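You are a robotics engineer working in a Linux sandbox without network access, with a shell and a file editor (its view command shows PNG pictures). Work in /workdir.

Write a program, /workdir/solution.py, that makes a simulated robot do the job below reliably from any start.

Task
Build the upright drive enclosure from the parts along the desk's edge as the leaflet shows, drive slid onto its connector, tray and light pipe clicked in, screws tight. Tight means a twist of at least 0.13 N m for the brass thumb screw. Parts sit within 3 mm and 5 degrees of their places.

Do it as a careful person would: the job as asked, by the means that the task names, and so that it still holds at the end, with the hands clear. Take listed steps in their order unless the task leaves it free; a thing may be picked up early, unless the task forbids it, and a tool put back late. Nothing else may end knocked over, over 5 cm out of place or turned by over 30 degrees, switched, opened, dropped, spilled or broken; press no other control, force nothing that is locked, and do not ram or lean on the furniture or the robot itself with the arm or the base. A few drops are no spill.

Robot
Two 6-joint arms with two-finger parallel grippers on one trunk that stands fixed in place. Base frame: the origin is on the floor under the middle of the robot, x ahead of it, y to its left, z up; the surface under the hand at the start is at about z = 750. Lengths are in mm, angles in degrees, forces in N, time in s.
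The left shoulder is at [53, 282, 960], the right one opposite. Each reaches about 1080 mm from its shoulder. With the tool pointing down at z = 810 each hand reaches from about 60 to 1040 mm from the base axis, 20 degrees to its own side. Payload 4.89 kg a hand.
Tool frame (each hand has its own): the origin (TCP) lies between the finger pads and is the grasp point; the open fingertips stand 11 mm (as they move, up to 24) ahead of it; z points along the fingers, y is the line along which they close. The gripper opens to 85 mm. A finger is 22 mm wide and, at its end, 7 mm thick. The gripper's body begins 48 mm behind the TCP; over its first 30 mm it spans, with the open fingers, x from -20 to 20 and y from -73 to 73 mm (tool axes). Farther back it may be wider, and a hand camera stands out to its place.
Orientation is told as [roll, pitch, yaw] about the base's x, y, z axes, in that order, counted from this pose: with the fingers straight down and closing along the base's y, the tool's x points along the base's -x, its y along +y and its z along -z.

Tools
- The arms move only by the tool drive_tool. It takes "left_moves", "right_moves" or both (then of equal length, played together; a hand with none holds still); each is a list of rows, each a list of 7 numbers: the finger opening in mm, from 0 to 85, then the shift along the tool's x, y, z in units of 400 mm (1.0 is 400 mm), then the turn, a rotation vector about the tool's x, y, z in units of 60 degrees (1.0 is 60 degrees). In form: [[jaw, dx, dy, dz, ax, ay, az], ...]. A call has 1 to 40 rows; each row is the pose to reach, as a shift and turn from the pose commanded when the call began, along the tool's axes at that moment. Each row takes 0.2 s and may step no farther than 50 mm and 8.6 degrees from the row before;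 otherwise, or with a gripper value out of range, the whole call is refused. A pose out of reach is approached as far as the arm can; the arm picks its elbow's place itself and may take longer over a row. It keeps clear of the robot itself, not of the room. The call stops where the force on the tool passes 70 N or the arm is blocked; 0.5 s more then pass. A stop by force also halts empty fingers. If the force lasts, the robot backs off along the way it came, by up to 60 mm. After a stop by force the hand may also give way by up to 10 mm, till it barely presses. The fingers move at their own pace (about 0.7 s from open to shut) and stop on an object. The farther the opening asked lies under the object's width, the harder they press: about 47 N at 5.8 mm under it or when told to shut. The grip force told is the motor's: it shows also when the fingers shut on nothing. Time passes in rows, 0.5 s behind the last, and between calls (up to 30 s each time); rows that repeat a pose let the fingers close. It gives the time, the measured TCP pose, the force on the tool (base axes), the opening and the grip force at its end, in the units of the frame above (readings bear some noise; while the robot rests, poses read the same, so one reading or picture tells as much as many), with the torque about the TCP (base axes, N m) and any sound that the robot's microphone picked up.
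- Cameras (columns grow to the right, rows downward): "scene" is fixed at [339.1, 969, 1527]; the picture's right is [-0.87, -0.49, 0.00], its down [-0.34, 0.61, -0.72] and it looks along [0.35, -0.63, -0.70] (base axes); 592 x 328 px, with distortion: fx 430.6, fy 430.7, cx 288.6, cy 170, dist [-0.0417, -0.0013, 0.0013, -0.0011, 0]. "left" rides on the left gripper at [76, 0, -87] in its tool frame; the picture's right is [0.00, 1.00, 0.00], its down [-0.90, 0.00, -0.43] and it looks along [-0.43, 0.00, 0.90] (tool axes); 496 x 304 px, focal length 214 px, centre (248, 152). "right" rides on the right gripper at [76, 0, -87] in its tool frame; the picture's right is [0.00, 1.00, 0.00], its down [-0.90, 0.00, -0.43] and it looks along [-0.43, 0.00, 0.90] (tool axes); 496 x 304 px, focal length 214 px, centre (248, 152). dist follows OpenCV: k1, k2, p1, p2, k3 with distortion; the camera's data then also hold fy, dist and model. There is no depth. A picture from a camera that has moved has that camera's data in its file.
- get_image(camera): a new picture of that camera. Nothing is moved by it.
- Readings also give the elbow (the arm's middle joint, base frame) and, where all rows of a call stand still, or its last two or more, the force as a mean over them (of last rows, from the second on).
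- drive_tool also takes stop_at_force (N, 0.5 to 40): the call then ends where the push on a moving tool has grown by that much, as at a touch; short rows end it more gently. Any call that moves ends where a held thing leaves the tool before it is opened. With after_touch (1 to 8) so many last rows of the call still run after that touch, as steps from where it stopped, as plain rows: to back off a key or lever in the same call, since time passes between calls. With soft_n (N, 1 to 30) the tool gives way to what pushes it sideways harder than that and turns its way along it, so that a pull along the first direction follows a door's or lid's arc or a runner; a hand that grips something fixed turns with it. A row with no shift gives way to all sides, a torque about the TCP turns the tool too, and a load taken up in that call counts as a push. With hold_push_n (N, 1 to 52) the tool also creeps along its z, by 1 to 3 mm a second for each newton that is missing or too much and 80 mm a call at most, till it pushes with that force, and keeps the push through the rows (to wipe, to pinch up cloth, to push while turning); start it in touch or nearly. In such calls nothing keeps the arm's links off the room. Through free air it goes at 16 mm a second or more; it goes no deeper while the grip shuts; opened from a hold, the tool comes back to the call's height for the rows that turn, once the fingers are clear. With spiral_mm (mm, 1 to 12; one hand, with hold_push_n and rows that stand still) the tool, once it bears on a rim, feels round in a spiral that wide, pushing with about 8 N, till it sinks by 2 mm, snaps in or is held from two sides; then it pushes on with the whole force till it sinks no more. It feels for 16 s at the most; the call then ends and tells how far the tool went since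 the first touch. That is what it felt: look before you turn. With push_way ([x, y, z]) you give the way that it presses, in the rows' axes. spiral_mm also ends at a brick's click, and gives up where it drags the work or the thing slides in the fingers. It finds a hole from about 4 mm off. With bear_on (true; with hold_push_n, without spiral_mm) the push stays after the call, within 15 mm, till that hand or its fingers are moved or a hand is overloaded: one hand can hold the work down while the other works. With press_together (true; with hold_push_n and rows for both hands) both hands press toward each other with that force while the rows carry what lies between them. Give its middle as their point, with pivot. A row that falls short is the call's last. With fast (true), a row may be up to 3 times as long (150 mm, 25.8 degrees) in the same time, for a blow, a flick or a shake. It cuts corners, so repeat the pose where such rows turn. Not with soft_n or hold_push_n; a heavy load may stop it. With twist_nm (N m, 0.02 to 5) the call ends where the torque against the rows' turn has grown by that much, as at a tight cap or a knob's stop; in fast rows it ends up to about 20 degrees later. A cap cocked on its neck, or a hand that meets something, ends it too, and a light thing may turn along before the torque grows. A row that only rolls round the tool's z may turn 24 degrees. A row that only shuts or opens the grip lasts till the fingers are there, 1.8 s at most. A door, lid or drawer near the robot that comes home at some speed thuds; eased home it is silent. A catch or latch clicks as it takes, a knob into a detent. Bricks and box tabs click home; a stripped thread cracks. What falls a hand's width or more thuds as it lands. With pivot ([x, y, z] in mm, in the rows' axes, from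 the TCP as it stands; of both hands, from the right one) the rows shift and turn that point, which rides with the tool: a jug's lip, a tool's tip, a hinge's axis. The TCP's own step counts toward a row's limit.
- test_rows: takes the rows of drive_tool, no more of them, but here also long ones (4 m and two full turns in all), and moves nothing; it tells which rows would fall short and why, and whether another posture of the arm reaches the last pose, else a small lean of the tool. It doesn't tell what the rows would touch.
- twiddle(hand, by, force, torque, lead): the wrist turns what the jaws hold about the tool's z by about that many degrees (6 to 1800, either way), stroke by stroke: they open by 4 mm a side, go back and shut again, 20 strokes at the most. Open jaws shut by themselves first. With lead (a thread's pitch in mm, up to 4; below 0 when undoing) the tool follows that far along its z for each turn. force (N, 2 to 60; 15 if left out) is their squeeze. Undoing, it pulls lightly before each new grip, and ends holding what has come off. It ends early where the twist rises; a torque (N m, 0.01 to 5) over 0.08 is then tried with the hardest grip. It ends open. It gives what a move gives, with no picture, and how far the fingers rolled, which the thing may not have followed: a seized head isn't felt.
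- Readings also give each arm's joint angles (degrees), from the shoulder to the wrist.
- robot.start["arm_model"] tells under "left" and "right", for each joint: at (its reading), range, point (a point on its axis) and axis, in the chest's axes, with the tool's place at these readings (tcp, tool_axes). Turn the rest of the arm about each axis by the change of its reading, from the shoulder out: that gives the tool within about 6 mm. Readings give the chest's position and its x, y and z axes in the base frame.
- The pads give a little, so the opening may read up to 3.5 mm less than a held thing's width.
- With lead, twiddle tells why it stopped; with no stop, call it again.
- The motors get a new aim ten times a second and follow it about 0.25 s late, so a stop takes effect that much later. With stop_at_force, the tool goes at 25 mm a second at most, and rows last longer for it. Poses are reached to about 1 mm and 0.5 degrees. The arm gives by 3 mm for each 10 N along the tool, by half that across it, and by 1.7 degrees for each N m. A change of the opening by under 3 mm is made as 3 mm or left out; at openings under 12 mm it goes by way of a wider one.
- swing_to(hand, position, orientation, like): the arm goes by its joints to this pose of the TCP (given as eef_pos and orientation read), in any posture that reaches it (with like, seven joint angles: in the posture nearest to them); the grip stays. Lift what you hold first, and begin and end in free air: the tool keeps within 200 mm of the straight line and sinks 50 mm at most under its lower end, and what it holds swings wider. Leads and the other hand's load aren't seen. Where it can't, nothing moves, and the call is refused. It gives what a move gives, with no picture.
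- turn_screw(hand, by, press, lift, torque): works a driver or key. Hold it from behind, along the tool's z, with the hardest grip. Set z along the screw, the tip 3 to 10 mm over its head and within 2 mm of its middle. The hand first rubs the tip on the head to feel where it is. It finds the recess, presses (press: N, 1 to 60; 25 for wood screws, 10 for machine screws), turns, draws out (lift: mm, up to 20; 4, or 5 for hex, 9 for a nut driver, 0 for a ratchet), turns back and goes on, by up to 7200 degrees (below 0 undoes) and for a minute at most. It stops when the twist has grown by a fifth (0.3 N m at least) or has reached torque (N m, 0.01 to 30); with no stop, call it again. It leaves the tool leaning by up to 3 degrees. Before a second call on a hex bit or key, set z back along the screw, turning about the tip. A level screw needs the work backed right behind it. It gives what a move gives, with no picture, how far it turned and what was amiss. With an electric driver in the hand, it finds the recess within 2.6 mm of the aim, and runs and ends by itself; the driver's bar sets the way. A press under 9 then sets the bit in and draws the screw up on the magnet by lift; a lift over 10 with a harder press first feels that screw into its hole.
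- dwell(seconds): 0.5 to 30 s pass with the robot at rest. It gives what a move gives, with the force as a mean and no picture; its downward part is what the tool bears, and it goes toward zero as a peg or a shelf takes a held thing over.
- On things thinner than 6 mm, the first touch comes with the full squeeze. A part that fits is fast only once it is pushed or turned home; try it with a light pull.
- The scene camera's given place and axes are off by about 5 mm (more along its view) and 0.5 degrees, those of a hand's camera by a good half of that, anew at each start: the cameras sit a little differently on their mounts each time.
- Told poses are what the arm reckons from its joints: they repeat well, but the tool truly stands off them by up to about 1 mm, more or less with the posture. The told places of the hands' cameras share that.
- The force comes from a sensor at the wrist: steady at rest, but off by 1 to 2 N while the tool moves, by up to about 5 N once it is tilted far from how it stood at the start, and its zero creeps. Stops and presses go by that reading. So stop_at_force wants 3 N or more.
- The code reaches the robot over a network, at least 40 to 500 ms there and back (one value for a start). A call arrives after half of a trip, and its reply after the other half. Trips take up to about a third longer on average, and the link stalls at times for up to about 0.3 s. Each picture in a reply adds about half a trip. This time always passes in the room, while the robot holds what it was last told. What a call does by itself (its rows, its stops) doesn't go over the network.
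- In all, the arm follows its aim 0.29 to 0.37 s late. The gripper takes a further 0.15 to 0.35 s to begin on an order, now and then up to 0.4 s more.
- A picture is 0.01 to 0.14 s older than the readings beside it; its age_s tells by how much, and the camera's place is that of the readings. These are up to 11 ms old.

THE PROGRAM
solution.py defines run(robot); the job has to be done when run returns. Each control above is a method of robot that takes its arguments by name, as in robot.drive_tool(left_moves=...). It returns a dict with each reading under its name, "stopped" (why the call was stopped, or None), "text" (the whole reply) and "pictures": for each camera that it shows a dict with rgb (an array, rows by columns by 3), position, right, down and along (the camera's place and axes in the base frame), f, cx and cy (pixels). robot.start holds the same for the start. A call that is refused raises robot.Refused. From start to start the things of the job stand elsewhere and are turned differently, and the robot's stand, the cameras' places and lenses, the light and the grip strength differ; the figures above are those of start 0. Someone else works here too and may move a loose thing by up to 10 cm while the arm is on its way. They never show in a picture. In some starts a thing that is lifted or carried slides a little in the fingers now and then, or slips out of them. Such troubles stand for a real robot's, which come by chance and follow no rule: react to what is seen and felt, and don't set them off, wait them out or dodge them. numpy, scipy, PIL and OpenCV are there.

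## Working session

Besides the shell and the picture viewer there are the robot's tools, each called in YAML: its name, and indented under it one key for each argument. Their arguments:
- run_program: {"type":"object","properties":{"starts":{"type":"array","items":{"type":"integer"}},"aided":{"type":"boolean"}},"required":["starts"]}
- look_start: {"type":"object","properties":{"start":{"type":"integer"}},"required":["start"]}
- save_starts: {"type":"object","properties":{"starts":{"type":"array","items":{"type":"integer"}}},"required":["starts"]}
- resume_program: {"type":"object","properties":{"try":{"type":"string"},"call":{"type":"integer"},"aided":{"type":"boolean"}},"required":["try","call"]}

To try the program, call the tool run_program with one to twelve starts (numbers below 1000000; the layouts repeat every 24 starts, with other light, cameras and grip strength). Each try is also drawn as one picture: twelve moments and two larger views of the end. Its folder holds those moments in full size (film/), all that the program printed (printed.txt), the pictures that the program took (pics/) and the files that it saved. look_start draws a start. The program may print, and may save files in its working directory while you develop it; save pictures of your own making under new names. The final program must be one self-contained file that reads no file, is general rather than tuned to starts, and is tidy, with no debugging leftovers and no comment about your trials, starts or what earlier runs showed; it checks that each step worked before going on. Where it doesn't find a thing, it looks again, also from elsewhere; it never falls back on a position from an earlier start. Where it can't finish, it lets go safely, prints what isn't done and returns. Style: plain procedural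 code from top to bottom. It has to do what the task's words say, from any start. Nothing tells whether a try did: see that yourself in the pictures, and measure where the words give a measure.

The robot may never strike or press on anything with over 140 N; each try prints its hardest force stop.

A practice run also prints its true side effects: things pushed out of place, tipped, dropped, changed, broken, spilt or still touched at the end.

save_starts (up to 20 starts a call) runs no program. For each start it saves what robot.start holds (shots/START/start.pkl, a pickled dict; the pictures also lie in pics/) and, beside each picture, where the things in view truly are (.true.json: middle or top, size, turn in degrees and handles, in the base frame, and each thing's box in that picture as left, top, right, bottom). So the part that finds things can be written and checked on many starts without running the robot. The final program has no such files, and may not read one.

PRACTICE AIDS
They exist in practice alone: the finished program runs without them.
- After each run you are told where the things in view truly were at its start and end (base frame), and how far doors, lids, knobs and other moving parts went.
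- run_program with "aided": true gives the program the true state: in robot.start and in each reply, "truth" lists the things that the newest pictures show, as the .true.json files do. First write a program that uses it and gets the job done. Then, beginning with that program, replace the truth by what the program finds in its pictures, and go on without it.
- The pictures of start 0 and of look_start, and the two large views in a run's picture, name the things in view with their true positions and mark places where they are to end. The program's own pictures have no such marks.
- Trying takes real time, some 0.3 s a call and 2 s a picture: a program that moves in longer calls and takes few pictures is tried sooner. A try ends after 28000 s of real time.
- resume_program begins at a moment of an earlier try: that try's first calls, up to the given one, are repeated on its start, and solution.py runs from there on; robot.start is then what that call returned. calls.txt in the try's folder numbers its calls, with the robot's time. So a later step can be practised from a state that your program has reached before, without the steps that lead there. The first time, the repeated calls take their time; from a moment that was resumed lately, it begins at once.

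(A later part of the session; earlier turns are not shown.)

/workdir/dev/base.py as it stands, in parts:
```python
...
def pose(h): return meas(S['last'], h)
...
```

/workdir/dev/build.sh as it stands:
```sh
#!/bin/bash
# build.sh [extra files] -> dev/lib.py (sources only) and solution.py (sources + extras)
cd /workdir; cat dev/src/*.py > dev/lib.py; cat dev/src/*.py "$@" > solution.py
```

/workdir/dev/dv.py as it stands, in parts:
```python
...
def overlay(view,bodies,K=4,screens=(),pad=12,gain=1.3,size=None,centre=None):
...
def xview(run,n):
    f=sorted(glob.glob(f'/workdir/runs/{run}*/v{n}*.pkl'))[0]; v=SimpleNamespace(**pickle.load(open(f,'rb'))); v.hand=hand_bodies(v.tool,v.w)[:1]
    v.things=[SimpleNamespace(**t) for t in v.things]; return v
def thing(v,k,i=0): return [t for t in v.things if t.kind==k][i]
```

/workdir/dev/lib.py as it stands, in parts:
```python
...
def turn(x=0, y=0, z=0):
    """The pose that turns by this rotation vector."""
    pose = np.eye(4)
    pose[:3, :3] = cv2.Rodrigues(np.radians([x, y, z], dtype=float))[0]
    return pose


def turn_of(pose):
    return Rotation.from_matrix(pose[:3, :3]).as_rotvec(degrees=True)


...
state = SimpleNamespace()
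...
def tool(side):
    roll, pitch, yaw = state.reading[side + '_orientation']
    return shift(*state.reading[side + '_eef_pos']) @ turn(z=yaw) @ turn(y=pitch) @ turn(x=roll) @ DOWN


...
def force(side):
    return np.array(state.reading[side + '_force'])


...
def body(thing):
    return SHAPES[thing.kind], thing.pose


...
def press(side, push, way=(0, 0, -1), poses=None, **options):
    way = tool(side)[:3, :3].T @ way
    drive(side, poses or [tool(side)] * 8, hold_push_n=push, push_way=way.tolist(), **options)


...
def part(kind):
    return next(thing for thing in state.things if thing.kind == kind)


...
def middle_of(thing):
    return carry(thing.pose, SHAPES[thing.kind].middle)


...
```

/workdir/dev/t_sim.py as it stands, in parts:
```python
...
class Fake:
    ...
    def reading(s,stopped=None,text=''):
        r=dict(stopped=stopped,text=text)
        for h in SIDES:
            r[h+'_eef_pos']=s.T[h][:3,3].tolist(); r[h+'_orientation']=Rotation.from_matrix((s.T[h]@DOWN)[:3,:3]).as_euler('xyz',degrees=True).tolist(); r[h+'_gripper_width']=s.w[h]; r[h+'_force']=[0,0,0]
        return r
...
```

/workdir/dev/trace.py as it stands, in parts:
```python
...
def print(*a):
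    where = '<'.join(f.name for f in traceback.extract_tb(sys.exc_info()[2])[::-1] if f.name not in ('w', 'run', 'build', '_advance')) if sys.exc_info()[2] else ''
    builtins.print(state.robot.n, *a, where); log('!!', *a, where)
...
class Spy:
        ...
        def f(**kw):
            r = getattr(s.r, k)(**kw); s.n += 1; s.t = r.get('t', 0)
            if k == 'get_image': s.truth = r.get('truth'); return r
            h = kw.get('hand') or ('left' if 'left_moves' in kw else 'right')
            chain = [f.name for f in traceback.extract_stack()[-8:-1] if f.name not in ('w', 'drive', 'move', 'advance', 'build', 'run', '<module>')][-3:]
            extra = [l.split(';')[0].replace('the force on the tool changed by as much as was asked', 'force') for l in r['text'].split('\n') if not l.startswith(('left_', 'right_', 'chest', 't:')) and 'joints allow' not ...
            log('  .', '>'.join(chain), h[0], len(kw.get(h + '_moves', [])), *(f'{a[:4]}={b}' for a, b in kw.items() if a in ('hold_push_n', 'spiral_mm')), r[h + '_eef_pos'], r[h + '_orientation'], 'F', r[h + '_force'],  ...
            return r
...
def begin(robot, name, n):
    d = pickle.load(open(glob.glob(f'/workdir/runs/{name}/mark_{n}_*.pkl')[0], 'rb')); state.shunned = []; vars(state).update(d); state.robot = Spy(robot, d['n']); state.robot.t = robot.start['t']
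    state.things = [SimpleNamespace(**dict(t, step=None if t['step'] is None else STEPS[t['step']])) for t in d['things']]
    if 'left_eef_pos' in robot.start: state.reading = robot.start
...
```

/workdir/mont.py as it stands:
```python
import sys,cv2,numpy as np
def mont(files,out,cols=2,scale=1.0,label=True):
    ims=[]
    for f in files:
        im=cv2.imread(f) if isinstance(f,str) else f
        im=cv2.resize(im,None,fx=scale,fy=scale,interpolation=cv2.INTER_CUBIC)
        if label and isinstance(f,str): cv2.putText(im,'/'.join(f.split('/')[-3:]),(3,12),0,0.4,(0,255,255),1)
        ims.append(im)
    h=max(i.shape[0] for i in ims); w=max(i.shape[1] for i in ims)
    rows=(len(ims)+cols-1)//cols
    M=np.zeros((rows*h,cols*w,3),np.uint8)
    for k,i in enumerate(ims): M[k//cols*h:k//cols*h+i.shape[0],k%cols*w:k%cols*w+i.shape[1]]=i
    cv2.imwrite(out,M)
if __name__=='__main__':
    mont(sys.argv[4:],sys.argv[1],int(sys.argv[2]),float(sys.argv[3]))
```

```bash
cd /workdir; W=165 dev/lg 032_start19 33 350 'misfit [a-z]|inhand'; W=165 dev/lg 032_start19 325 350 'MOVE|track|confirm';  W=165 dev/lg 032_start19 400 500 'track drive|confirm drive'; echo; W=165 dev/lg 032_start1 200 320 'misfit [a-z]|inhand|level_pad>press'
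```

```text
62 inhand tray [-0.1 -0.1 -0. -0.1 0.2 -0.1] 0.53 [-0. -0.1 -0. -0.1 0. -0.1] 0.53 TRUE-mid [ 0.6 -1.1 -1. ] yaw 88 tilt 0
76 misfit tray [0.3 0.2 0.5 0.5 0.1 0.1] 0.55 TRUE-mid [ 0.7 -1.1 -0.5] yaw 88 tilt 0
99 inhand pad [ 0. 0. 0. -0. -0. -0.] 0.00 [ 0. 0. 0. -0. -0. -0.] 0.00 TRUE-mid [-0.4 -1.5 -0.5] yaw -92 tilt 1
124 misfit pad [-0.9 -0.3 -1.2 0.1 -0.3 0.1] 0.31 TRUE-mid [ 0.1 -1.8 -1.2] yaw -92 tilt 0
148 inhand pad [-1.4 0. 2.5 -0. -0.1 0. ] 0.61 [ 0. 0.3 0. -0. 0. 0. ] 0.44 TRUE-mid [-0. -1.1 -1.5] yaw 178 tilt 0
169 misfit pad [-0. 0.2 -0.3 -0.7 -0.6 0.3] 0.48 TRUE-mid [-0.1 -1.5 -1.7] yaw 178 tilt 0
187 inhand pad [-1.5 -0. 1.7 0. 0.8 -0. ] 0.56 [ 0. 0. 0. -0. 0. 0.] 0.40 TRUE-mid [-0.3 -1.5 -1.2] yaw 178 tilt 0
211 misfit pad [-0.4 0.2 -0.6 0.1 -0.5 -0.2] 0.35 TRUE-mid [-0.5 -1.6 -1.5] yaw 178 tilt 0
228 inhand board [-1. 0.4 0.5 -0.1 -0.2 0. ] 0.57 [-0.1 0.2 -0.1 -0.1 -0. 0. ] 0.35 TRUE-mid [ 0.4 -1.3 -0.6] yaw 178 tilt 90
245 misfit board [-1. 2.2 -0.7 1.7 1.1 -1.5] 0.56 TRUE-mid [-0.4 -0.5 -1.4] yaw 178 tilt 90
262 inhand drive [-0.4 -0.1 -0.1 0. 0.1 -0. ] 0.55 [-0.1 -0.1 -0.1 -0.1 0. -0. ] 0.51 TRUE-mid [-0.2 -0.8 -1.9] yaw 178 tilt 90
292 misfit drive [ 0.3 0.9 -0. 0.4 -0.2 -0.1] 0.68 TRUE-mid [-0.3 -1.3 -1.1] yaw 178 tilt 90
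312 inhand wedge [-0.3 -0. 0.1 0. -0.4 0. ] 0.68 [-0. -0. -0. 0. -0. -0.] 0.61 TRUE-mid [ 0.2 -1.2 -1.6] yaw 88 tilt 0
331 misfit wedge [ 0.4 -0.9 -0. -0.2 -0.2 -0.1] 0.71 TRUE-mid [ 0.7 -0.9 -1.3] yaw 88 tilt 0
350 inhand rail [-0.3 0. 1.1 -0. -0.4 0. ] 0.85 [-0. 0. 0. -0. 0. 0.] 0.79 TRUE-mid [ 0.5 -1.4 -0.8] yaw -92 tilt 1
331 track tray 0.51 moved [-0. 0.3 -0.4 0.2 -0. -0. ] (844.6 -50.4 761.2 yaw 87.8 up [-0. 0.1]) TRUE-mid [ 0.3 -0.6 -1.2] yaw 88 tilt 0
331 MOVE rail : rail (639.2 -1.3 753.4 yaw 77.6 up [0. 0.]) right z [ 0. 0. -1.] at [-0. 0. 27.5] 
337 track drive 0.63 moved [ 0.2 0.5 -0.7 0. -0. -0.1] (843.7 -59.7 774.5 yaw 87.7 up [-0. 0.2]) TRUE-mid [ 0.1 -1.3 -0.3] yaw 178 tilt 90
341 track rail 0.79 moved [-0.1 0.4 1.2 -0. 0. -0.1] (638.8 -1.3 754.6 yaw 77.6 up [ 0. -0.]) TRUE-mid [ 0.2 -0.7 -0.6] yaw -102 tilt 0
343 confirm rail True [-0.2 -0.8 0.1 0. -0. 0. ] 0.88 [-0. -0.1 0. -0. -0. 0. ] 0.81
350 confirm drive False [-0. 0. 0. -0. 0. 0.] 0.79 [-2.2 -3.1 -0. 0. -0. 0.2] 0.42
408 track drive 0.63 moved [ 0.2 0.1 0.3 0. -0. 0. ] (843.7 -59.5 774.8 yaw 87.7 up [0. 0.2]) TRUE-mid [ 0.1 -1.4 -0.6] yaw 178 tilt 90
429 confirm drive False [-0. 0.1 0. -0. 0. 0.1] 0.72 [-1.8 -3.4 -0.1 0. -0. 0.1] 0.55
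483 track drive 0.59 moved [ 0.2 -0.1 0.2 0. -0. 0.1] (843.7 -59.4 775.0 yaw 87.8 up [0. 0.2]) TRUE-mid [ 0. -1.6 -0.8] yaw 178 tilt 90
499 confirm drive False [-0. 0.1 0. -0. -0. -0. ] 0.74 [-2. -3.4 -0. 0. -0. -0.1] 0.49

202 inhand tray [-0.4 0.1 0. -0.1 0. 0.1] 0.65 [-0.1 0.1 -0.1 -0. 0. 0.2] 0.64 TRUE-mid [-0.2 0.4 -0.8] yaw 60 tilt 0
229 inhand tray [-0.2 0.1 -0.1 0. 0. 0.1] 0.48 [-0.1 0.1 -0. 0. -0. 0.1] 0.48 TRUE-mid [-0.6 0. -0.1] yaw -75 tilt 0
244 misfit tray [-0. -0.1 0.1 0.1 0.2 -0. ] 0.49 TRUE-mid [-0.5 0.4 -0.2] yaw -75 tilt 0
267 inhand pad [ 0. 0. 0. 0. -0. 0.] 0.00 [ 0. 0. 0. 0. -0. 0.] 0.00 TRUE-mid [-0.4 -0.5 0.4] yaw -75 tilt 0
292 misfit pad [ 2.3 2.9 1.2 0. -10.1 -1. ] 0.45 TRUE-mid [ 0.9 -2.6 1.8] yaw -75 tilt 11
304 . fit_in>level_pad>press l 8 hold=4 [820.1 47.6 802.9] [0.1 7.9 -74.7] F [-0.4 -0.5 4.2] w 0.0
312 misfit pad [ 0.3 4.1 0.2 -2.4 -1.7 -0.3] 0.37 TRUE-mid [ 0.7 -0.5 -0.2] yaw -75 tilt 0
```

```bash
cd /workdir && W=200 dev/lg 032_start4 520 600 'MOVE|confirm sl|inhand|misfit [a-z]|sink|tighten|!!|free_h' | grep -v settle; echo; W=170 dev/lg 032_start18 440 476 'confirm dr|track dr|inhand|misfit [a-z]|sink|!!' | grep -v settle
```

```text
537 inhand screw [-1.1 0. 1.5 -0. -0.3 -0. ] 0.66 [-0. 0. 0. -0. 0. -0.] 0.54 TRUE-mid [-0.7 0.3 0.5] yaw 165 tilt 0
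537 confirm sleeve True [-0.2 -0.1 0.3 -0. -0.1 -0. ] 0.72 [ 0. 0. 0. 0. -0.1 0. ] 0.71
538 . fit_in>sink_pins r 2 [816.5 -87.8 932.0] [0.2 0.1 14.8] F [-0.2 0.4 -0.3] w 20.0
539 . fit_in>sink_pins>feel r 10 [816.3 -87.5 925.3] [0.2 0.1 14.8] F [-0.7 0.7 1.1] w 20.0 stop 9: force
540 . fit_in>sink_pins r 1 [816.0 -87.8 931.4] [0.2 0.1 14.8] F [-0.3 1.0 -0.9] w 20.0
548 . sink_pins>sink>feel r 7 [817.7 -95.6 919.0] [0.2 0.1 14.8] F [-0.4 0.4 1.0] w 20.0 stop 7: force
549 . fit_in>tighten>press r 8 hold=5 [817.1 -95.6 918.7] [-0.1 -0.1 -145.4] F [-3.8 -1.6 4.2] w 20.0
550 . fit_in>tighten r 0 [816.8 -95.8 916.7] [0.1 0.6 -135.9] F [-0.2 0.8 -0.5] w 29.3 fingers rolled: 890.0 strokes: 6
551 . fit_in>tighten r 0 [816.9 -95.9 915.5] [0.0 0.1 -136.1] F [-1.1 1.2 -0.2] w 29.3 fingers rolled: 900.0 strokes: 6
552 . fit_in>tighten r 0 [816.8 -95.7 915.5] [0.2 -0.2 -2.0] F [-0.9 0.4 -0.3] w 29.9 fingers rolled: 202.0 strokes: 4 stopped: the twist at the wrist rose to the torque asked for
559 misfit screw [ 0.8 -0.1 0.4 -1.2 -3.2 0. ] 0.65 TRUE-mid [-1.1 0.8 0.3] yaw 162 tilt 0
559 MOVE screw : screw (608.9 -192.3 760.0 yaw -0.0 up [-0. -0.]) left z [ 0. 0. -1.] at [-0. 0. 26.4] 
579 inhand screw [-1. 0.1 1.4 0. -0.7 0. ] 0.71 [-0. 0.1 0. 0. -0. 0. ] 0.62 TRUE-mid [-0.2 0.4 -0.3] yaw -154 tilt 1
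579 confirm sleeve True [-0.1 -0.1 -0.6 0.1 -0. 0.1] 0.85 [-0. -0. -0.1 0.1 -0.1 0. ] 0.78
580 . fit_in>sink_pins l 2 [766.5 97.5 932.9] [0.3 0.3 -15.6] F [-0.8 -0.5 1.4] w 19.6
581 . fit_in>sink_pins>feel l 10 [766.4 98.0 926.4] [0.3 0.3 -15.6] F [-0.4 -0.9 2.9] w 19.6 stop 9: force
582 . fit_in>sink_pins l 1 [766.4 97.7 932.6] [0.3 0.3 -15.6] F [-0.2 -0.7 1.3] w 19.6
591 . sink_pins>sink>feel l 7 [764.5 106.1 920.3] [0.3 0.3 -15.6] F [-0.5 -0.4 2.6] w 19.6 stop 7: force
592 . fit_in>tighten>press l 8 hold=5 [764.3 106.2 919.9] [-0.3 -0.3 -175.5] F [-4.1 1.9 4.0] w 19.6
593 . fit_in>tighten l 0 [764.5 106.6 919.1] [0.2 0.4 -165.6] F [-0.5 -0.6 2.0] w 28.8 fingers rolled: 890.0 strokes: 6
594 . fit_in>tighten l 0 [764.0 106.0 917.6] [-0.4 -0.2 -165.9] F [-0.4 -0.7 1.7] w 28.8 fingers rolled: 900.0 strokes: 6
595 . fit_in>tighten l 0 [763.7 106.5 917.9] [0.2 0.1 -27.4] F [-0.7 -0.6 2.1] w 28.8 fingers rolled: 202.0 strokes: 4 stopped: the twist at the wrist rose to the torque asked for
595 !! Setback: the screw does not run down and tighten. tighten<fit_in<advance<advance
596 . free_hands>let_go>set_jaws l 4 [763.7 106.5 917.9] [0.2 0.1 -27.4] F [-0.7 -0.6 2.0] w 40.7
597 . _run_code>free_hands>let_go l 6 [763.9 106.3 962.9] [0.2 0.1 -27.4] F [-0.2 -1.1 1.7] w 40.7
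598 . free_hands>rest>travel l 40 [459.9 467.7 1081.6] [-0.1 -0.2 -0.7] F [-0.2 -1.4 1.7] w 40.7
599 . free_hands>rest>travel l 2 [449.7 469.7 1080.1] [0.1 0.2 0.2] F [-0.6 -1.2 1.9] w 40.7

445 track drive 0.65 moved [ 0.5 0. 0. 0. 0. -0.1] (818.7 14.5 773.8 yaw -88.8 up [-0.1 -0. ]) TRUE-mid [ 0.3 -0.4 0.4] yaw 1 tilt 90
460 inhand rail [-0. 0.1 0.6 0. -0.1 0. ] 0.78 [0. 0.1 0. 0. 0. 0. ] 0.76 TRUE-mid [-0.3 -0.4 0.3] yaw -89 tilt 0
460 confirm drive True [ 2.2 0.1 -0.3 0. 0. -0.5] 0.63 [ 0. -0. 0. -0. -0. -0.] 0.62
461 . fit_in>sink_pins r 1 [825.4 10.7 915.4] [-0.1 -14.9 91.1] F [-1.1 0.2 0.3] w 11.9
462 . fit_in>sink_pins>feel r 10 [825.4 11.2 909.0] [-0.1 -15.0 91.0] F [-1.0 -0.5 1.7] w 11.9 stop 9: force
463 . fit_in>sink_pins r 1 [825.1 10.2 915.0] [-0.1 -14.9 91.0] F [-0.6 -0.3 -0.6] w 11.9
468 . sink_pins>sink>feel r 6 [825.7 18.8 904.9] [0.2 -15.0 90.9] F [-0.8 -0.6 1.5] w 11.9 stop 6: force
475 track drive 0.53 moved [ 3.1 -1.2 1.4 0. -0. 0. ] (817.6 11.3 775.2 yaw -88.8 up [-0.1 -0. ]) TRUE-mid [ 1.4 2.7 -1. ] yaw 1 tilt 90
475 misfit rail [-2.8 1.3 -1.7 -0.1 -0.1 -0.4] 0.84 TRUE-mid [ 0.9 2.9 -0.8] yaw -89 tilt 0
475 !! Setback: the rail does not sit right. fit_in<advance<advance
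```

```bash
cd /workdir && cat >> dev/dv.py <<'E'
def xviews(run,a,b): return [xview(run,f[-8:-4]) for f in sorted(glob.glob(f'/workdir/runs/{run}/v*.pkl')) if a<=int(f[-8:-4])<=b]
def sheet(ims,cols=3,size=330):
    ims=[cv2.resize(i,(size,size)) if i is not None else np.zeros((size,size,3),np.uint8) for i in ims]; ims+=[ims[0]*0]*(-len(ims)%cols)
    cv2.imwrite('/workdir/v/a.png',np.vstack([np.hstack(ims[i:i+cols]) for i in range(0,len(ims),cols)]))
E
sed -i "s#glob.glob(f'/workdir/runs/{run}\*/v{n}\*.pkl')#glob.glob(f'/workdir/runs/{run}/v{n}*.pkl')#" dev/dv.py
cat > /tmp/a.py <<'E'
from dv import *
ims=[]
for r,a,b in ('032_start1',286,292),('032_start1',306,312),('032_start19',118,124),('032_start0',190,196):
    for v in xviews(r,a,b)[-2:]:
        t=[t for t in v.things if t.kind=='pad' and t.pose[2,3]>760][0]
        ims.append(overlay(v,[body(t)],screens=[body(thing(v,'tray'))],centre=middle_of(t),pad=32,size=(300,300),gain=1.2))
sheet(ims,4,280)
E
dev/py /tmp/a.py
```

```text
(no output)
```

View /workdir/v/a.png

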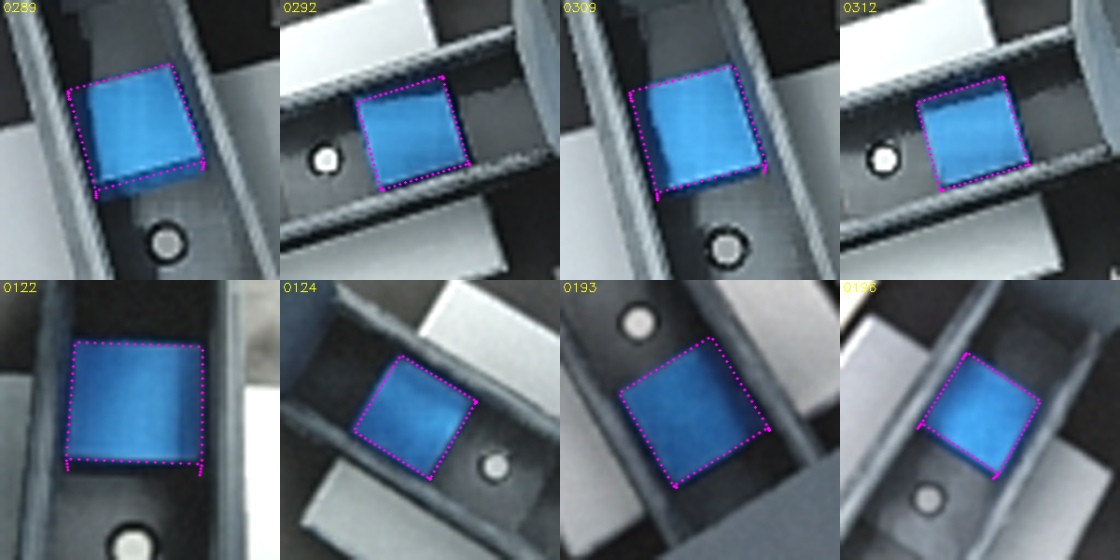

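```bash
cd /workdir && for s in 4 18 19; do echo == $s; W=125 dev/lg 032_start$s 33 730 'connect>press|spir|click_home.*heard' | sed 's/fit_in>//; s/ w [0-9.]*//' | grep -v 'hold=5 \|hold=14\|hold=22'; done; W=150 dev/lg 032_start4 33 730 'misfit [bdwrs]'; W=150 dev/lg 032_start18 33 730 'misfit ([bdwrs]|pi)'
```

```text
== 4
149 . click_home>press r 8 hold=30 [790.0 10.1 795.9] [0.0 8.1 104.4] F [-11.1 -3.9 28.8] heard: snap
376 . connect>press l 10 hold=10 [793.9 -8.0 870.4] [0.1 -0.9 -75.4] F [2.5 -8.3 -3.1]
378 . connect>press l 10 hold=18 [792.6 -4.1 870.6] [0.2 -0.8 -75.4] F [4.3 -14.7 -4.8]
380 . connect>press l 10 hold=26 [790.9 -0.6 871.8] [0.4 -0.3 -75.6] F [7.5 -24.0 -4.9]
381 . connect>press l 10 hold=30 [790.1 1.3 872.4] [0.5 -0.7 -75.4] F [9.8 -28.4 -3.6]
382 . connect>press l 10 hold=35 [789.2 3.5 872.2] [0.4 -0.7 -75.4] F [8.9 -30.7 -2.9]
383 . connect>press l 10 hold=40 [787.9 6.1 872.6] [0.4 -0.6 -75.4] F [11.6 -37.5 -5.5]
384 . connect>press l 10 hold=46 [787.0 9.0 873.0] [0.5 -0.7 -75.4] F [14.1 -44.8 -5.9]
385 . connect>press l 10 hold=52 [785.3 13.6 873.5] [0.5 -0.8 -75.4] F [13.9 -46.6 -5.4]
386 . connect>press l 8 hold=1 [791.4 1.6 872.2] [-0.1 1.7 -75.4] F [0.9 -9.1 -0.4]
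387 . connect>press l 8 hold=1 [792.6 -2.4 870.9] [0.0 2.0 -75.4] F [0.0 -2.8 -1.6]
== 18
93 . click_home>press r 8 hold=30 [820.3 1.3 795.6] [0.3 7.9 -89.7] F [-7.2 -2.4 27.0] heard: snap
383 . connect>press l 10 hold=10 [818.6 20.5 868.8] [0.0 1.0 -88.9] F [-1.2 8.7 -3.0]
385 . connect>press l 10 hold=18 [819.1 17.3 868.7] [-0.2 0.9 -88.7] F [-1.8 18.5 -1.3]
387 . connect>press l 10 hold=26 [819.6 14.5 868.5] [-0.3 0.9 -88.6] F [-2.2 25.7 -0.7]
388 . connect>press l 10 hold=30 [820.1 12.4 868.3] [-0.2 0.7 -88.7] F [-2.1 30.8 -0.3]
389 . connect>press l 10 hold=35 [820.0 9.0 868.5] [-0.3 0.4 -88.6] F [-1.7 35.5 -2.0] heard: snap
390 . connect>press l 8 hold=1 [818.4 15.6 868.5] [0.0 -0.8 -88.7] F [0.3 3.1 -3.5]
391 . connect>press l 8 hold=1 [818.4 16.5 868.5] [-0.1 -0.9 -88.8] F [0.1 1.5 -3.1]
709 . click_home>press r 8 hold=45 [819.6 -63.7 922.3] [0.5 -0.7 1.7] F [-8.3 -3.9 46.0] heard: snap
== 19
68 . click_home>press r 8 hold=30 [845.6 -43.9 797.1] [-0.7 7.7 87.8] F [-5.0 -1.8 28.2] heard: snap
276 . connect>press r 10 hold=10 [844.6 -63.1 870.3] [0.0 0.5 87.9] F [-1.6 -9.8 -1.7]
278 . connect>press r 10 hold=18 [845.2 -58.7 869.9] [0.2 -0.1 87.8] F [-2.2 -16.9 -1.9] heard: snap
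279 . connect>press r 8 hold=1 [844.1 -60.6 870.0] [0.0 -0.7 87.8] F [1.7 0.1 -2.1]
280 . connect>press r 8 hold=1 [844.2 -60.5 870.0] [0.1 -0.7 87.9] F [0.6 -0.9 -2.3]
334 misfit board [ 0.5 1.3 -0.7 1.1 -0.9 0.5] 0.51 TRUE-mid [-1. 0.3 -0. ] yaw -165 tilt 90
398 misfit drive [-0.7 2.8 -0.3 1.4 -0.1 -0.1] 0.65 TRUE-mid [-0.2 -0.8 0.1] yaw -165 tilt 90
441 misfit wedge [-0.6 0.2 -0.5 -0.4 -0.1 -0.5] 0.65 TRUE-mid [-1.6 -0.3 0.5] yaw -75 tilt 0
485 misfit rail [ 0.2 -0.3 0.1 -0.1 0. -0.2] 0.82 TRUE-mid [-0.4 0.5 0.6] yaw -76 tilt 0
518 misfit sleeve [ 0. -0.2 0.6 -0.5 0.1 -0. ] 0.78 TRUE-mid [-0.6 0.6 0.7] yaw 105 tilt 0
559 misfit screw [ 0.8 -0.1 0.4 -1.2 -3.2 0. ] 0.65 TRUE-mid [-1.1 0.8 0.3] yaw 162 tilt 0
336 misfit board [-0. -0.4 -0.2 -0.7 0.2 0.1] 0.53 TRUE-mid [ 0.1 -0.1 -0.7] yaw 0 tilt 90
403 misfit drive [ 0.1 1.2 0. 0.8 -0. 0.1] 0.62 TRUE-mid [0.3 0.2 0.6] yaw 1 tilt 90
437 misfit wedge [ 0.8 0.4 -0.5 0. -0.4 1. ] 0.72 TRUE-mid [ 1. -0.2 0.2] yaw -88 tilt 0
475 misfit rail [-2.8 1.3 -1.7 -0.1 -0.1 -0.4] 0.84 TRUE-mid [ 0.9 2.9 -0.8] yaw -89 tilt 0
546 misfit rail [ 0. 0.6 -0.5 1. -0. -0.1] 0.83 TRUE-mid [1. 0.1 0.9] yaw -89 tilt 0
583 misfit sleeve [ 0.1 -0.8 0.7 -0.1 0. 0. ] 0.75 TRUE-mid [-0.7 -0.4 1.3] yaw -89 tilt 0
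625 misfit screw [ 0. 0.5 0.7 -0.2 -0.1 -0. ] 0.63 TRUE-mid [ 1. -0.3 0.3] yaw -83 tilt 0
668 misfit screw [-0.4 1. -0.1 3. 3.5 0.2] 0.59 TRUE-mid [ 0.2 0.3 -0.1] yaw -179 tilt 0
716 misfit pipe [-0.3 -0.1 -0.5 -1.1 -0.3 0.5] 0.57 TRUE-mid [-0. 0.3 1.1] yaw 151 tilt 0
```

```bash
cd /workdir && grep -c . runs/032_start4/log.txt; W=140 dev/lg 032_start4 0 700 'heard'; W=140 dev/lg 032_start4 352 376 | grep -v 'settle\|travel'; W=140 dev/lg 032_start19 264 276 'sink|set_jaws|hold'; W=140 dev/lg 032_start18 360 383 'sink|set_jaws|hold'; ls runs/032_start4 | grep drive
cat > dev/x.py <<'E'

def rel():
    T = {t['name']: t for t in state.robot.get_image(camera='scene')['truth'] if 'size' in t}
    t = T['upright tray']; R = turn(z=t['yaw'])[:3, :3]
    return ' | '.join('%s %s y%d t%d z%s' % (n[-5:], (np.subtract(u['centre'], t['centre']) @ R if u is not t else u['centre']), u['yaw'], u['tilt'], u['foot_top_z']) for n in ('upright tray', 'archive drive', 'bridge board') if (u := T.get(n)))
def run(robot):
    begin(robot, '032_start4', 334); s = 'left'; state.jaws = dict(left=0, right=0); state.clicked = False
    tray = part('tray'); way = tray.pose[:3, 0]; level = turn(*0.4 * tray.pose[:3, 1]) @ tool(s); R = tray.pose[:3, :3]
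    def show(n): print(n, force(s) @ R, (np.array(state.reading[s + '_torque']) @ R), force('right') @ R, 'pitch %.1f' % turn_of(inv(tool(s)) @ level)[1], state.clicked, rel())
    show(0)
    for push in 5, 10, 18, 26, 35, 46, 52, 52:
        pitch = turn_of(inv(tool(s)) @ level)[1]
        press(s, push, way, [tool(s) @ turn(y=pitch * min(1, row / 4)) for row in range(1, 11)]); show(push)
        if state.clicked: break
    press(s, 1, way); press(s, 1, way); show(1)
E
dev/build.sh dev/trace.py dev/x.py
```

```text
638
149 . fit_in>click_home>press r 8 hold=30 [790.0 10.1 795.9] [0.0 8.1 104.4] F [-11.1 -3.9 28.8] w 34.3 heard: snap
352 . pick_up>grasp>set_jaws l 4 [647.9 287.2 849.6] [0.1 0.0 102.6] F [-0.8 -0.4 2.0] w 26.0
353 . pick_up l 6 [647.4 287.7 883.9] [0.2 0.0 102.6] F [-0.5 0.1 -4.6] w 26.0
356 inhand drive [-0.1 -0.1 -0.2 -0. 0. 0.1] 0.52 [-0. -0. -0. 0. 0. 0.1] 0.50 TRUE-mid [ 0.3 0.5 -0.1] yaw -165 tilt 90
356 confirm tray True [-0.2 0.2 0. -0. 0. -0.1] 0.73 [-0. -0. 0. -0. 0. -0.] 0.66
362 . fit_in>sink>feel l 40 [797.5 -18.0 889.3] [0.1 -0.1 -75.4] F [-0.5 0.0 -4.1] w 26.0
363 . fit_in>sink>feel l 10 [797.4 -17.2 869.5] [0.1 -0.1 -75.4] F [-0.2 -0.8 -2.8] w 26.0 stop 10: force
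366 confirm tray True [ 0.2 -0.9 -0.3 0. 0. 0.1] 0.40 [ 0.2 -0.7 -0.5 0. 0. 0.1] 0.40
369 . connect>grasp>feel r 8 [821.4 -109.9 892.3] [-0.2 -20.1 104.7] F [-0.5 -0.2 0.1] w 46.0
374 . connect>grasp>set_jaws r 4 [821.9 -110.0 892.2] [0.0 -20.0 104.6] F [-1.1 0.4 -0.4] w 34.3
375 . fit_in>connect>press l 10 hold=5 [794.8 -9.2 869.9] [0.1 -0.5 -75.4] F [0.6 -4.4 -3.1] w 26.0
376 . fit_in>connect>press l 10 hold=10 [793.9 -8.0 870.4] [0.1 -0.9 -75.4] F [2.5 -8.3 -3.1] w 26.0
266 . fit_in>sink>feel r 40 [843.5 -72.0 890.7] [-0.2 0.0 87.8] F [0.0 0.0 -5.2] w 26.0
267 . fit_in>sink>feel r 10 [844.4 -73.3 869.3] [0.0 -0.3 87.9] F [1.0 0.3 -3.6] w 26.0 stop 10: force
274 . connect>grasp>set_jaws l 4 [848.5 49.9 893.5] [0.0 -20.4 -92.1] F [0.2 0.4 0.2] w 34.4
275 . fit_in>connect>press r 10 hold=5 [844.7 -64.4 870.2] [0.3 0.2 87.9] F [-0.2 -4.3 -2.4] w 26.0
276 . fit_in>connect>press r 10 hold=10 [844.6 -63.1 870.3] [0.0 0.5 87.9] F [-1.6 -9.8 -1.7] w 26.0
368 . fit_in>sink>feel l 40 [817.8 31.1 888.7] [-0.2 0.2 -88.9] F [-0.3 0.4 -5.3] w 25.8
369 . fit_in>sink>feel l 10 [818.5 30.5 867.9] [-0.2 0.1 -88.9] F [0.0 0.7 -4.6] w 25.8 stop 10: force
381 . connect>grasp>set_jaws r 4 [820.7 -94.3 892.4] [0.1 -19.8 90.8] F [-1.1 0.3 0.9] w 34.3
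382 . fit_in>connect>press l 10 hold=5 [818.2 24.0 868.3] [0.0 0.5 -89.0] F [-0.9 1.5 -2.8] w 25.8
383 . fit_in>connect>press l 10 hold=10 [818.6 20.5 868.8] [0.0 1.0 -88.9] F [-1.2 8.7 -3.0] w 25.8
mark_334_drive.pkl
```

resume_program:
  try: "032_start4"
  call: 374
  aided: true

```text
start 4: the program ran to its end; ended at 959 s after 20 calls; force stops 0; side effects: enc tray is still touched; enc drive is still touched; picture: runs/033_start4/film.png
truly, at the start (base frame, mm): enclosure stand middle [845.0, 48.0, 760.0], turned -14.0 degrees; damper pad middle [640.0, 108.0, 755.0], turned 113.0 degrees; damper pad middle [594.0, -61.0, 755.0], turned 51.0 degrees; damper pad middle [826.0, 153.0, 755.0], turned 120.0 degrees; bridge board middle [662.0, -276.0, 802.0], turned 0.0 degrees; locking wedge middle [662.0, -230.0, 806.0], turned -90.0 degrees; drive rail middle [708.0, 69.0, 763.0], turned -75.0 degrees; upright sleeve middle [848.0, 268.0, 812.0], turned 19.0 degrees; upright tray middle [818.0, -210.0, 769.0], turned 27.0 degrees; archive drive middle [648.0, 287.0, 805.0], turned 12.0 degrees; brass thumb screw middle [608.0, -192.0, 761.0], turned -140.0 degrees; brass thumb screw middle [703.0, -368.0, 761.0], turned 151.0 degrees; light pipe middle [739.0, -51.0, 756.0], turned -44.0 degrees; archive drive holder middle [648.0, 287.0, 761.0], turned -78.0 degrees; enclosure parts holder middle [662.0, -185.0, 760.0], turned -90.0 degrees; rail holder middle [709.0, 69.0, 755.0], turned -75.0 degrees
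truly, at the end (base frame, mm): enclosure stand middle [791.0, 6.0, 760.0], turned 105.0 degrees; damper pad middle [781.0, 45.0, 771.0], turned 15.0 degrees; damper pad middle [807.0, -53.0, 769.0], turned 105.0 degrees; damper pad middle [793.0, -4.0, 770.0], turned -75.0 degrees; bridge board middle [773.0, 72.0, 818.0], turned -165.0 degrees; drive rail middle [708.0, 69.0, 763.0], turned -75.0 degrees; upright sleeve middle [848.0, 268.0, 812.0], turned 19.0 degrees; upright tray middle [791.0, 5.0, 824.0], turned 105.0 degrees; archive drive middle [793.0, -5.0, 826.0], turned -165.0 degrees; brass thumb screw middle [608.0, -192.0, 761.0], turned -140.0 degrees; light pipe middle [739.0, -51.0, 756.0], turned -44.0 degrees; rail holder middle [709.0, 69.0, 755.0], turned -75.0 degrees; enclosure parts holder middle [662.0, -185.0, 760.0], turned -90.0 degrees; screwdriver middle [974.0, -249.0, 757.0], turned -153.0 degrees; enclosure sleeve middle [1057.0, -113.0, 771.0], turned -88.0 degrees; enclosure tray middle [1053.0, 103.0, 769.0], turned -89.0 degrees
truly, parts that move: screw box lid turns from 0 (shut) to 150 (open) degrees: -0 at the start, -0 to -0 on the way, -0 at the end
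335 0 [ 0.   0.4 -4.2] [-0.1  0.   0. ] [ 0.7  1.  -0.4] pitch -0.4 False  tray [792.0, 0.0, 823.0] y105 t0 z[760.0, 886.0] | drive [-17.7  -0.4   2. ] y-165 t90 z[774.0, 876.0] | board [68.2 -0.7 -7. ] y-165 t90 z[768.0, 864.0] 
337 5 [-4.5  0.8 -3.2] [-0.1 -0.   0. ] [0.5 0.9 0.2] pitch -0.0 False  tray [792.0, 0.0, 823.0] y105 t0 z[760.0, 886.0] | drive [-10.4  -0.3   2. ] y-165 t90 z[774.0, 877.0] | board [69.1 -0.9 -7. ] y-165 t90 z[768.0, 864.0] 
339 10 [-9.2 -0.3 -2.9] [-0.   0.1  0. ] [3.3 1.7 0.3] pitch 0.4 False  tray [792.0, 1.0, 823.0] y105 t0 z[760.0, 886.0] | drive [-10.2   0.7   3. ] y-165 t89 z[774.0, 878.0] | board [69.4  0.  -7. ] y-165 t90 z[768.0, 864.0] 
341 18 [-17.1  -0.3  -3. ] [-0.   0.5  0.1] [9.6 1.7 0.6] pitch 1.1 False  tray [791.0, 4.0, 823.0] y105 t0 z[760.0, 886.0] | drive [-10.2   0.7   4. ] y-165 t88 z[774.0, 879.0] | board [69.4  0.  -7. ] y-165 t90 z[768.0, 864.0] 
343 26 [-24.5  -0.5  -4.1] [-0.1  0.9  0.1] [18.   2.3  0.9] pitch 0.7 False  tray [790.0, 7.0, 823.0] y105 t0 z[760.0, 886.0] | drive [-9.2  0.4  4. ] y-166 t88 z[774.0, 880.0] | board [69.4  0.  -7. ] y-165 t90 z[768.0, 864.0] 
345 35 [-34.   -0.9  -4.7] [-0.2  1.   0.2] [27.4  2.4  1.9] pitch 0.5 False  tray [788.0, 11.0, 823.0] y105 t0 z[760.0, 886.0] | drive [-9.2  0.4  4. ] y-165 t88 z[774.0, 881.0] | board [69.4  0.  -7. ] y-165 t90 z[768.0, 864.0] 
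347 46 [-45.1  -2.6  -5.7] [-0.2  0.9  0.3] [38.2  2.6  1.3] pitch 0.3 False  tray [786.0, 17.0, 824.0] y105 t0 z[760.0, 888.0] | drive [-10.2   0.7   4. ] y-165 t88 z[775.0, 882.0] | board [68.4  0.3 -7. ] y-165 t90 z[769.0, 865.0] 
349 52 [-49.6  -1.5  -5.9] [-0.1  0.9  0.2] [44.   3.2  1.4] pitch -0.1 False  tray [785.0, 19.0, 824.0] y105 t1 z[760.0, 888.0] | drive [-9.2  0.4  5. ] y-165 t88 z[775.0, 882.0] | board [69.4  0.  -6. ] y-165 t90 z[770.0, 866.0] 
351 52 [-49.4  -0.7  -4.7] [-0.2  0.9  0.2] [44.6  3.5  1.2] pitch -0.1 False  tray [785.0, 20.0, 824.0] y105 t1 z[760.0, 888.0] | drive [-10.2   0.7   5. ] y-165 t88 z[776.0, 882.0] | board [68.4  0.3 -6. ] y-165 t90 z[770.0, 866.0] 
354 1 [-2.8  0.8 -1.2] [0.  0.1 0. ] [10.   0.3 -0.4] pitch -2.8 False  tray [791.0, 5.0, 824.0] y105 t1 z[759.0, 890.0] | drive [-10.2   0.7   2. ] y-165 t91 z[774.0, 878.0] | board [69.4  0.  -6. ] y-165 t91 z[770.0, 867.0]
```

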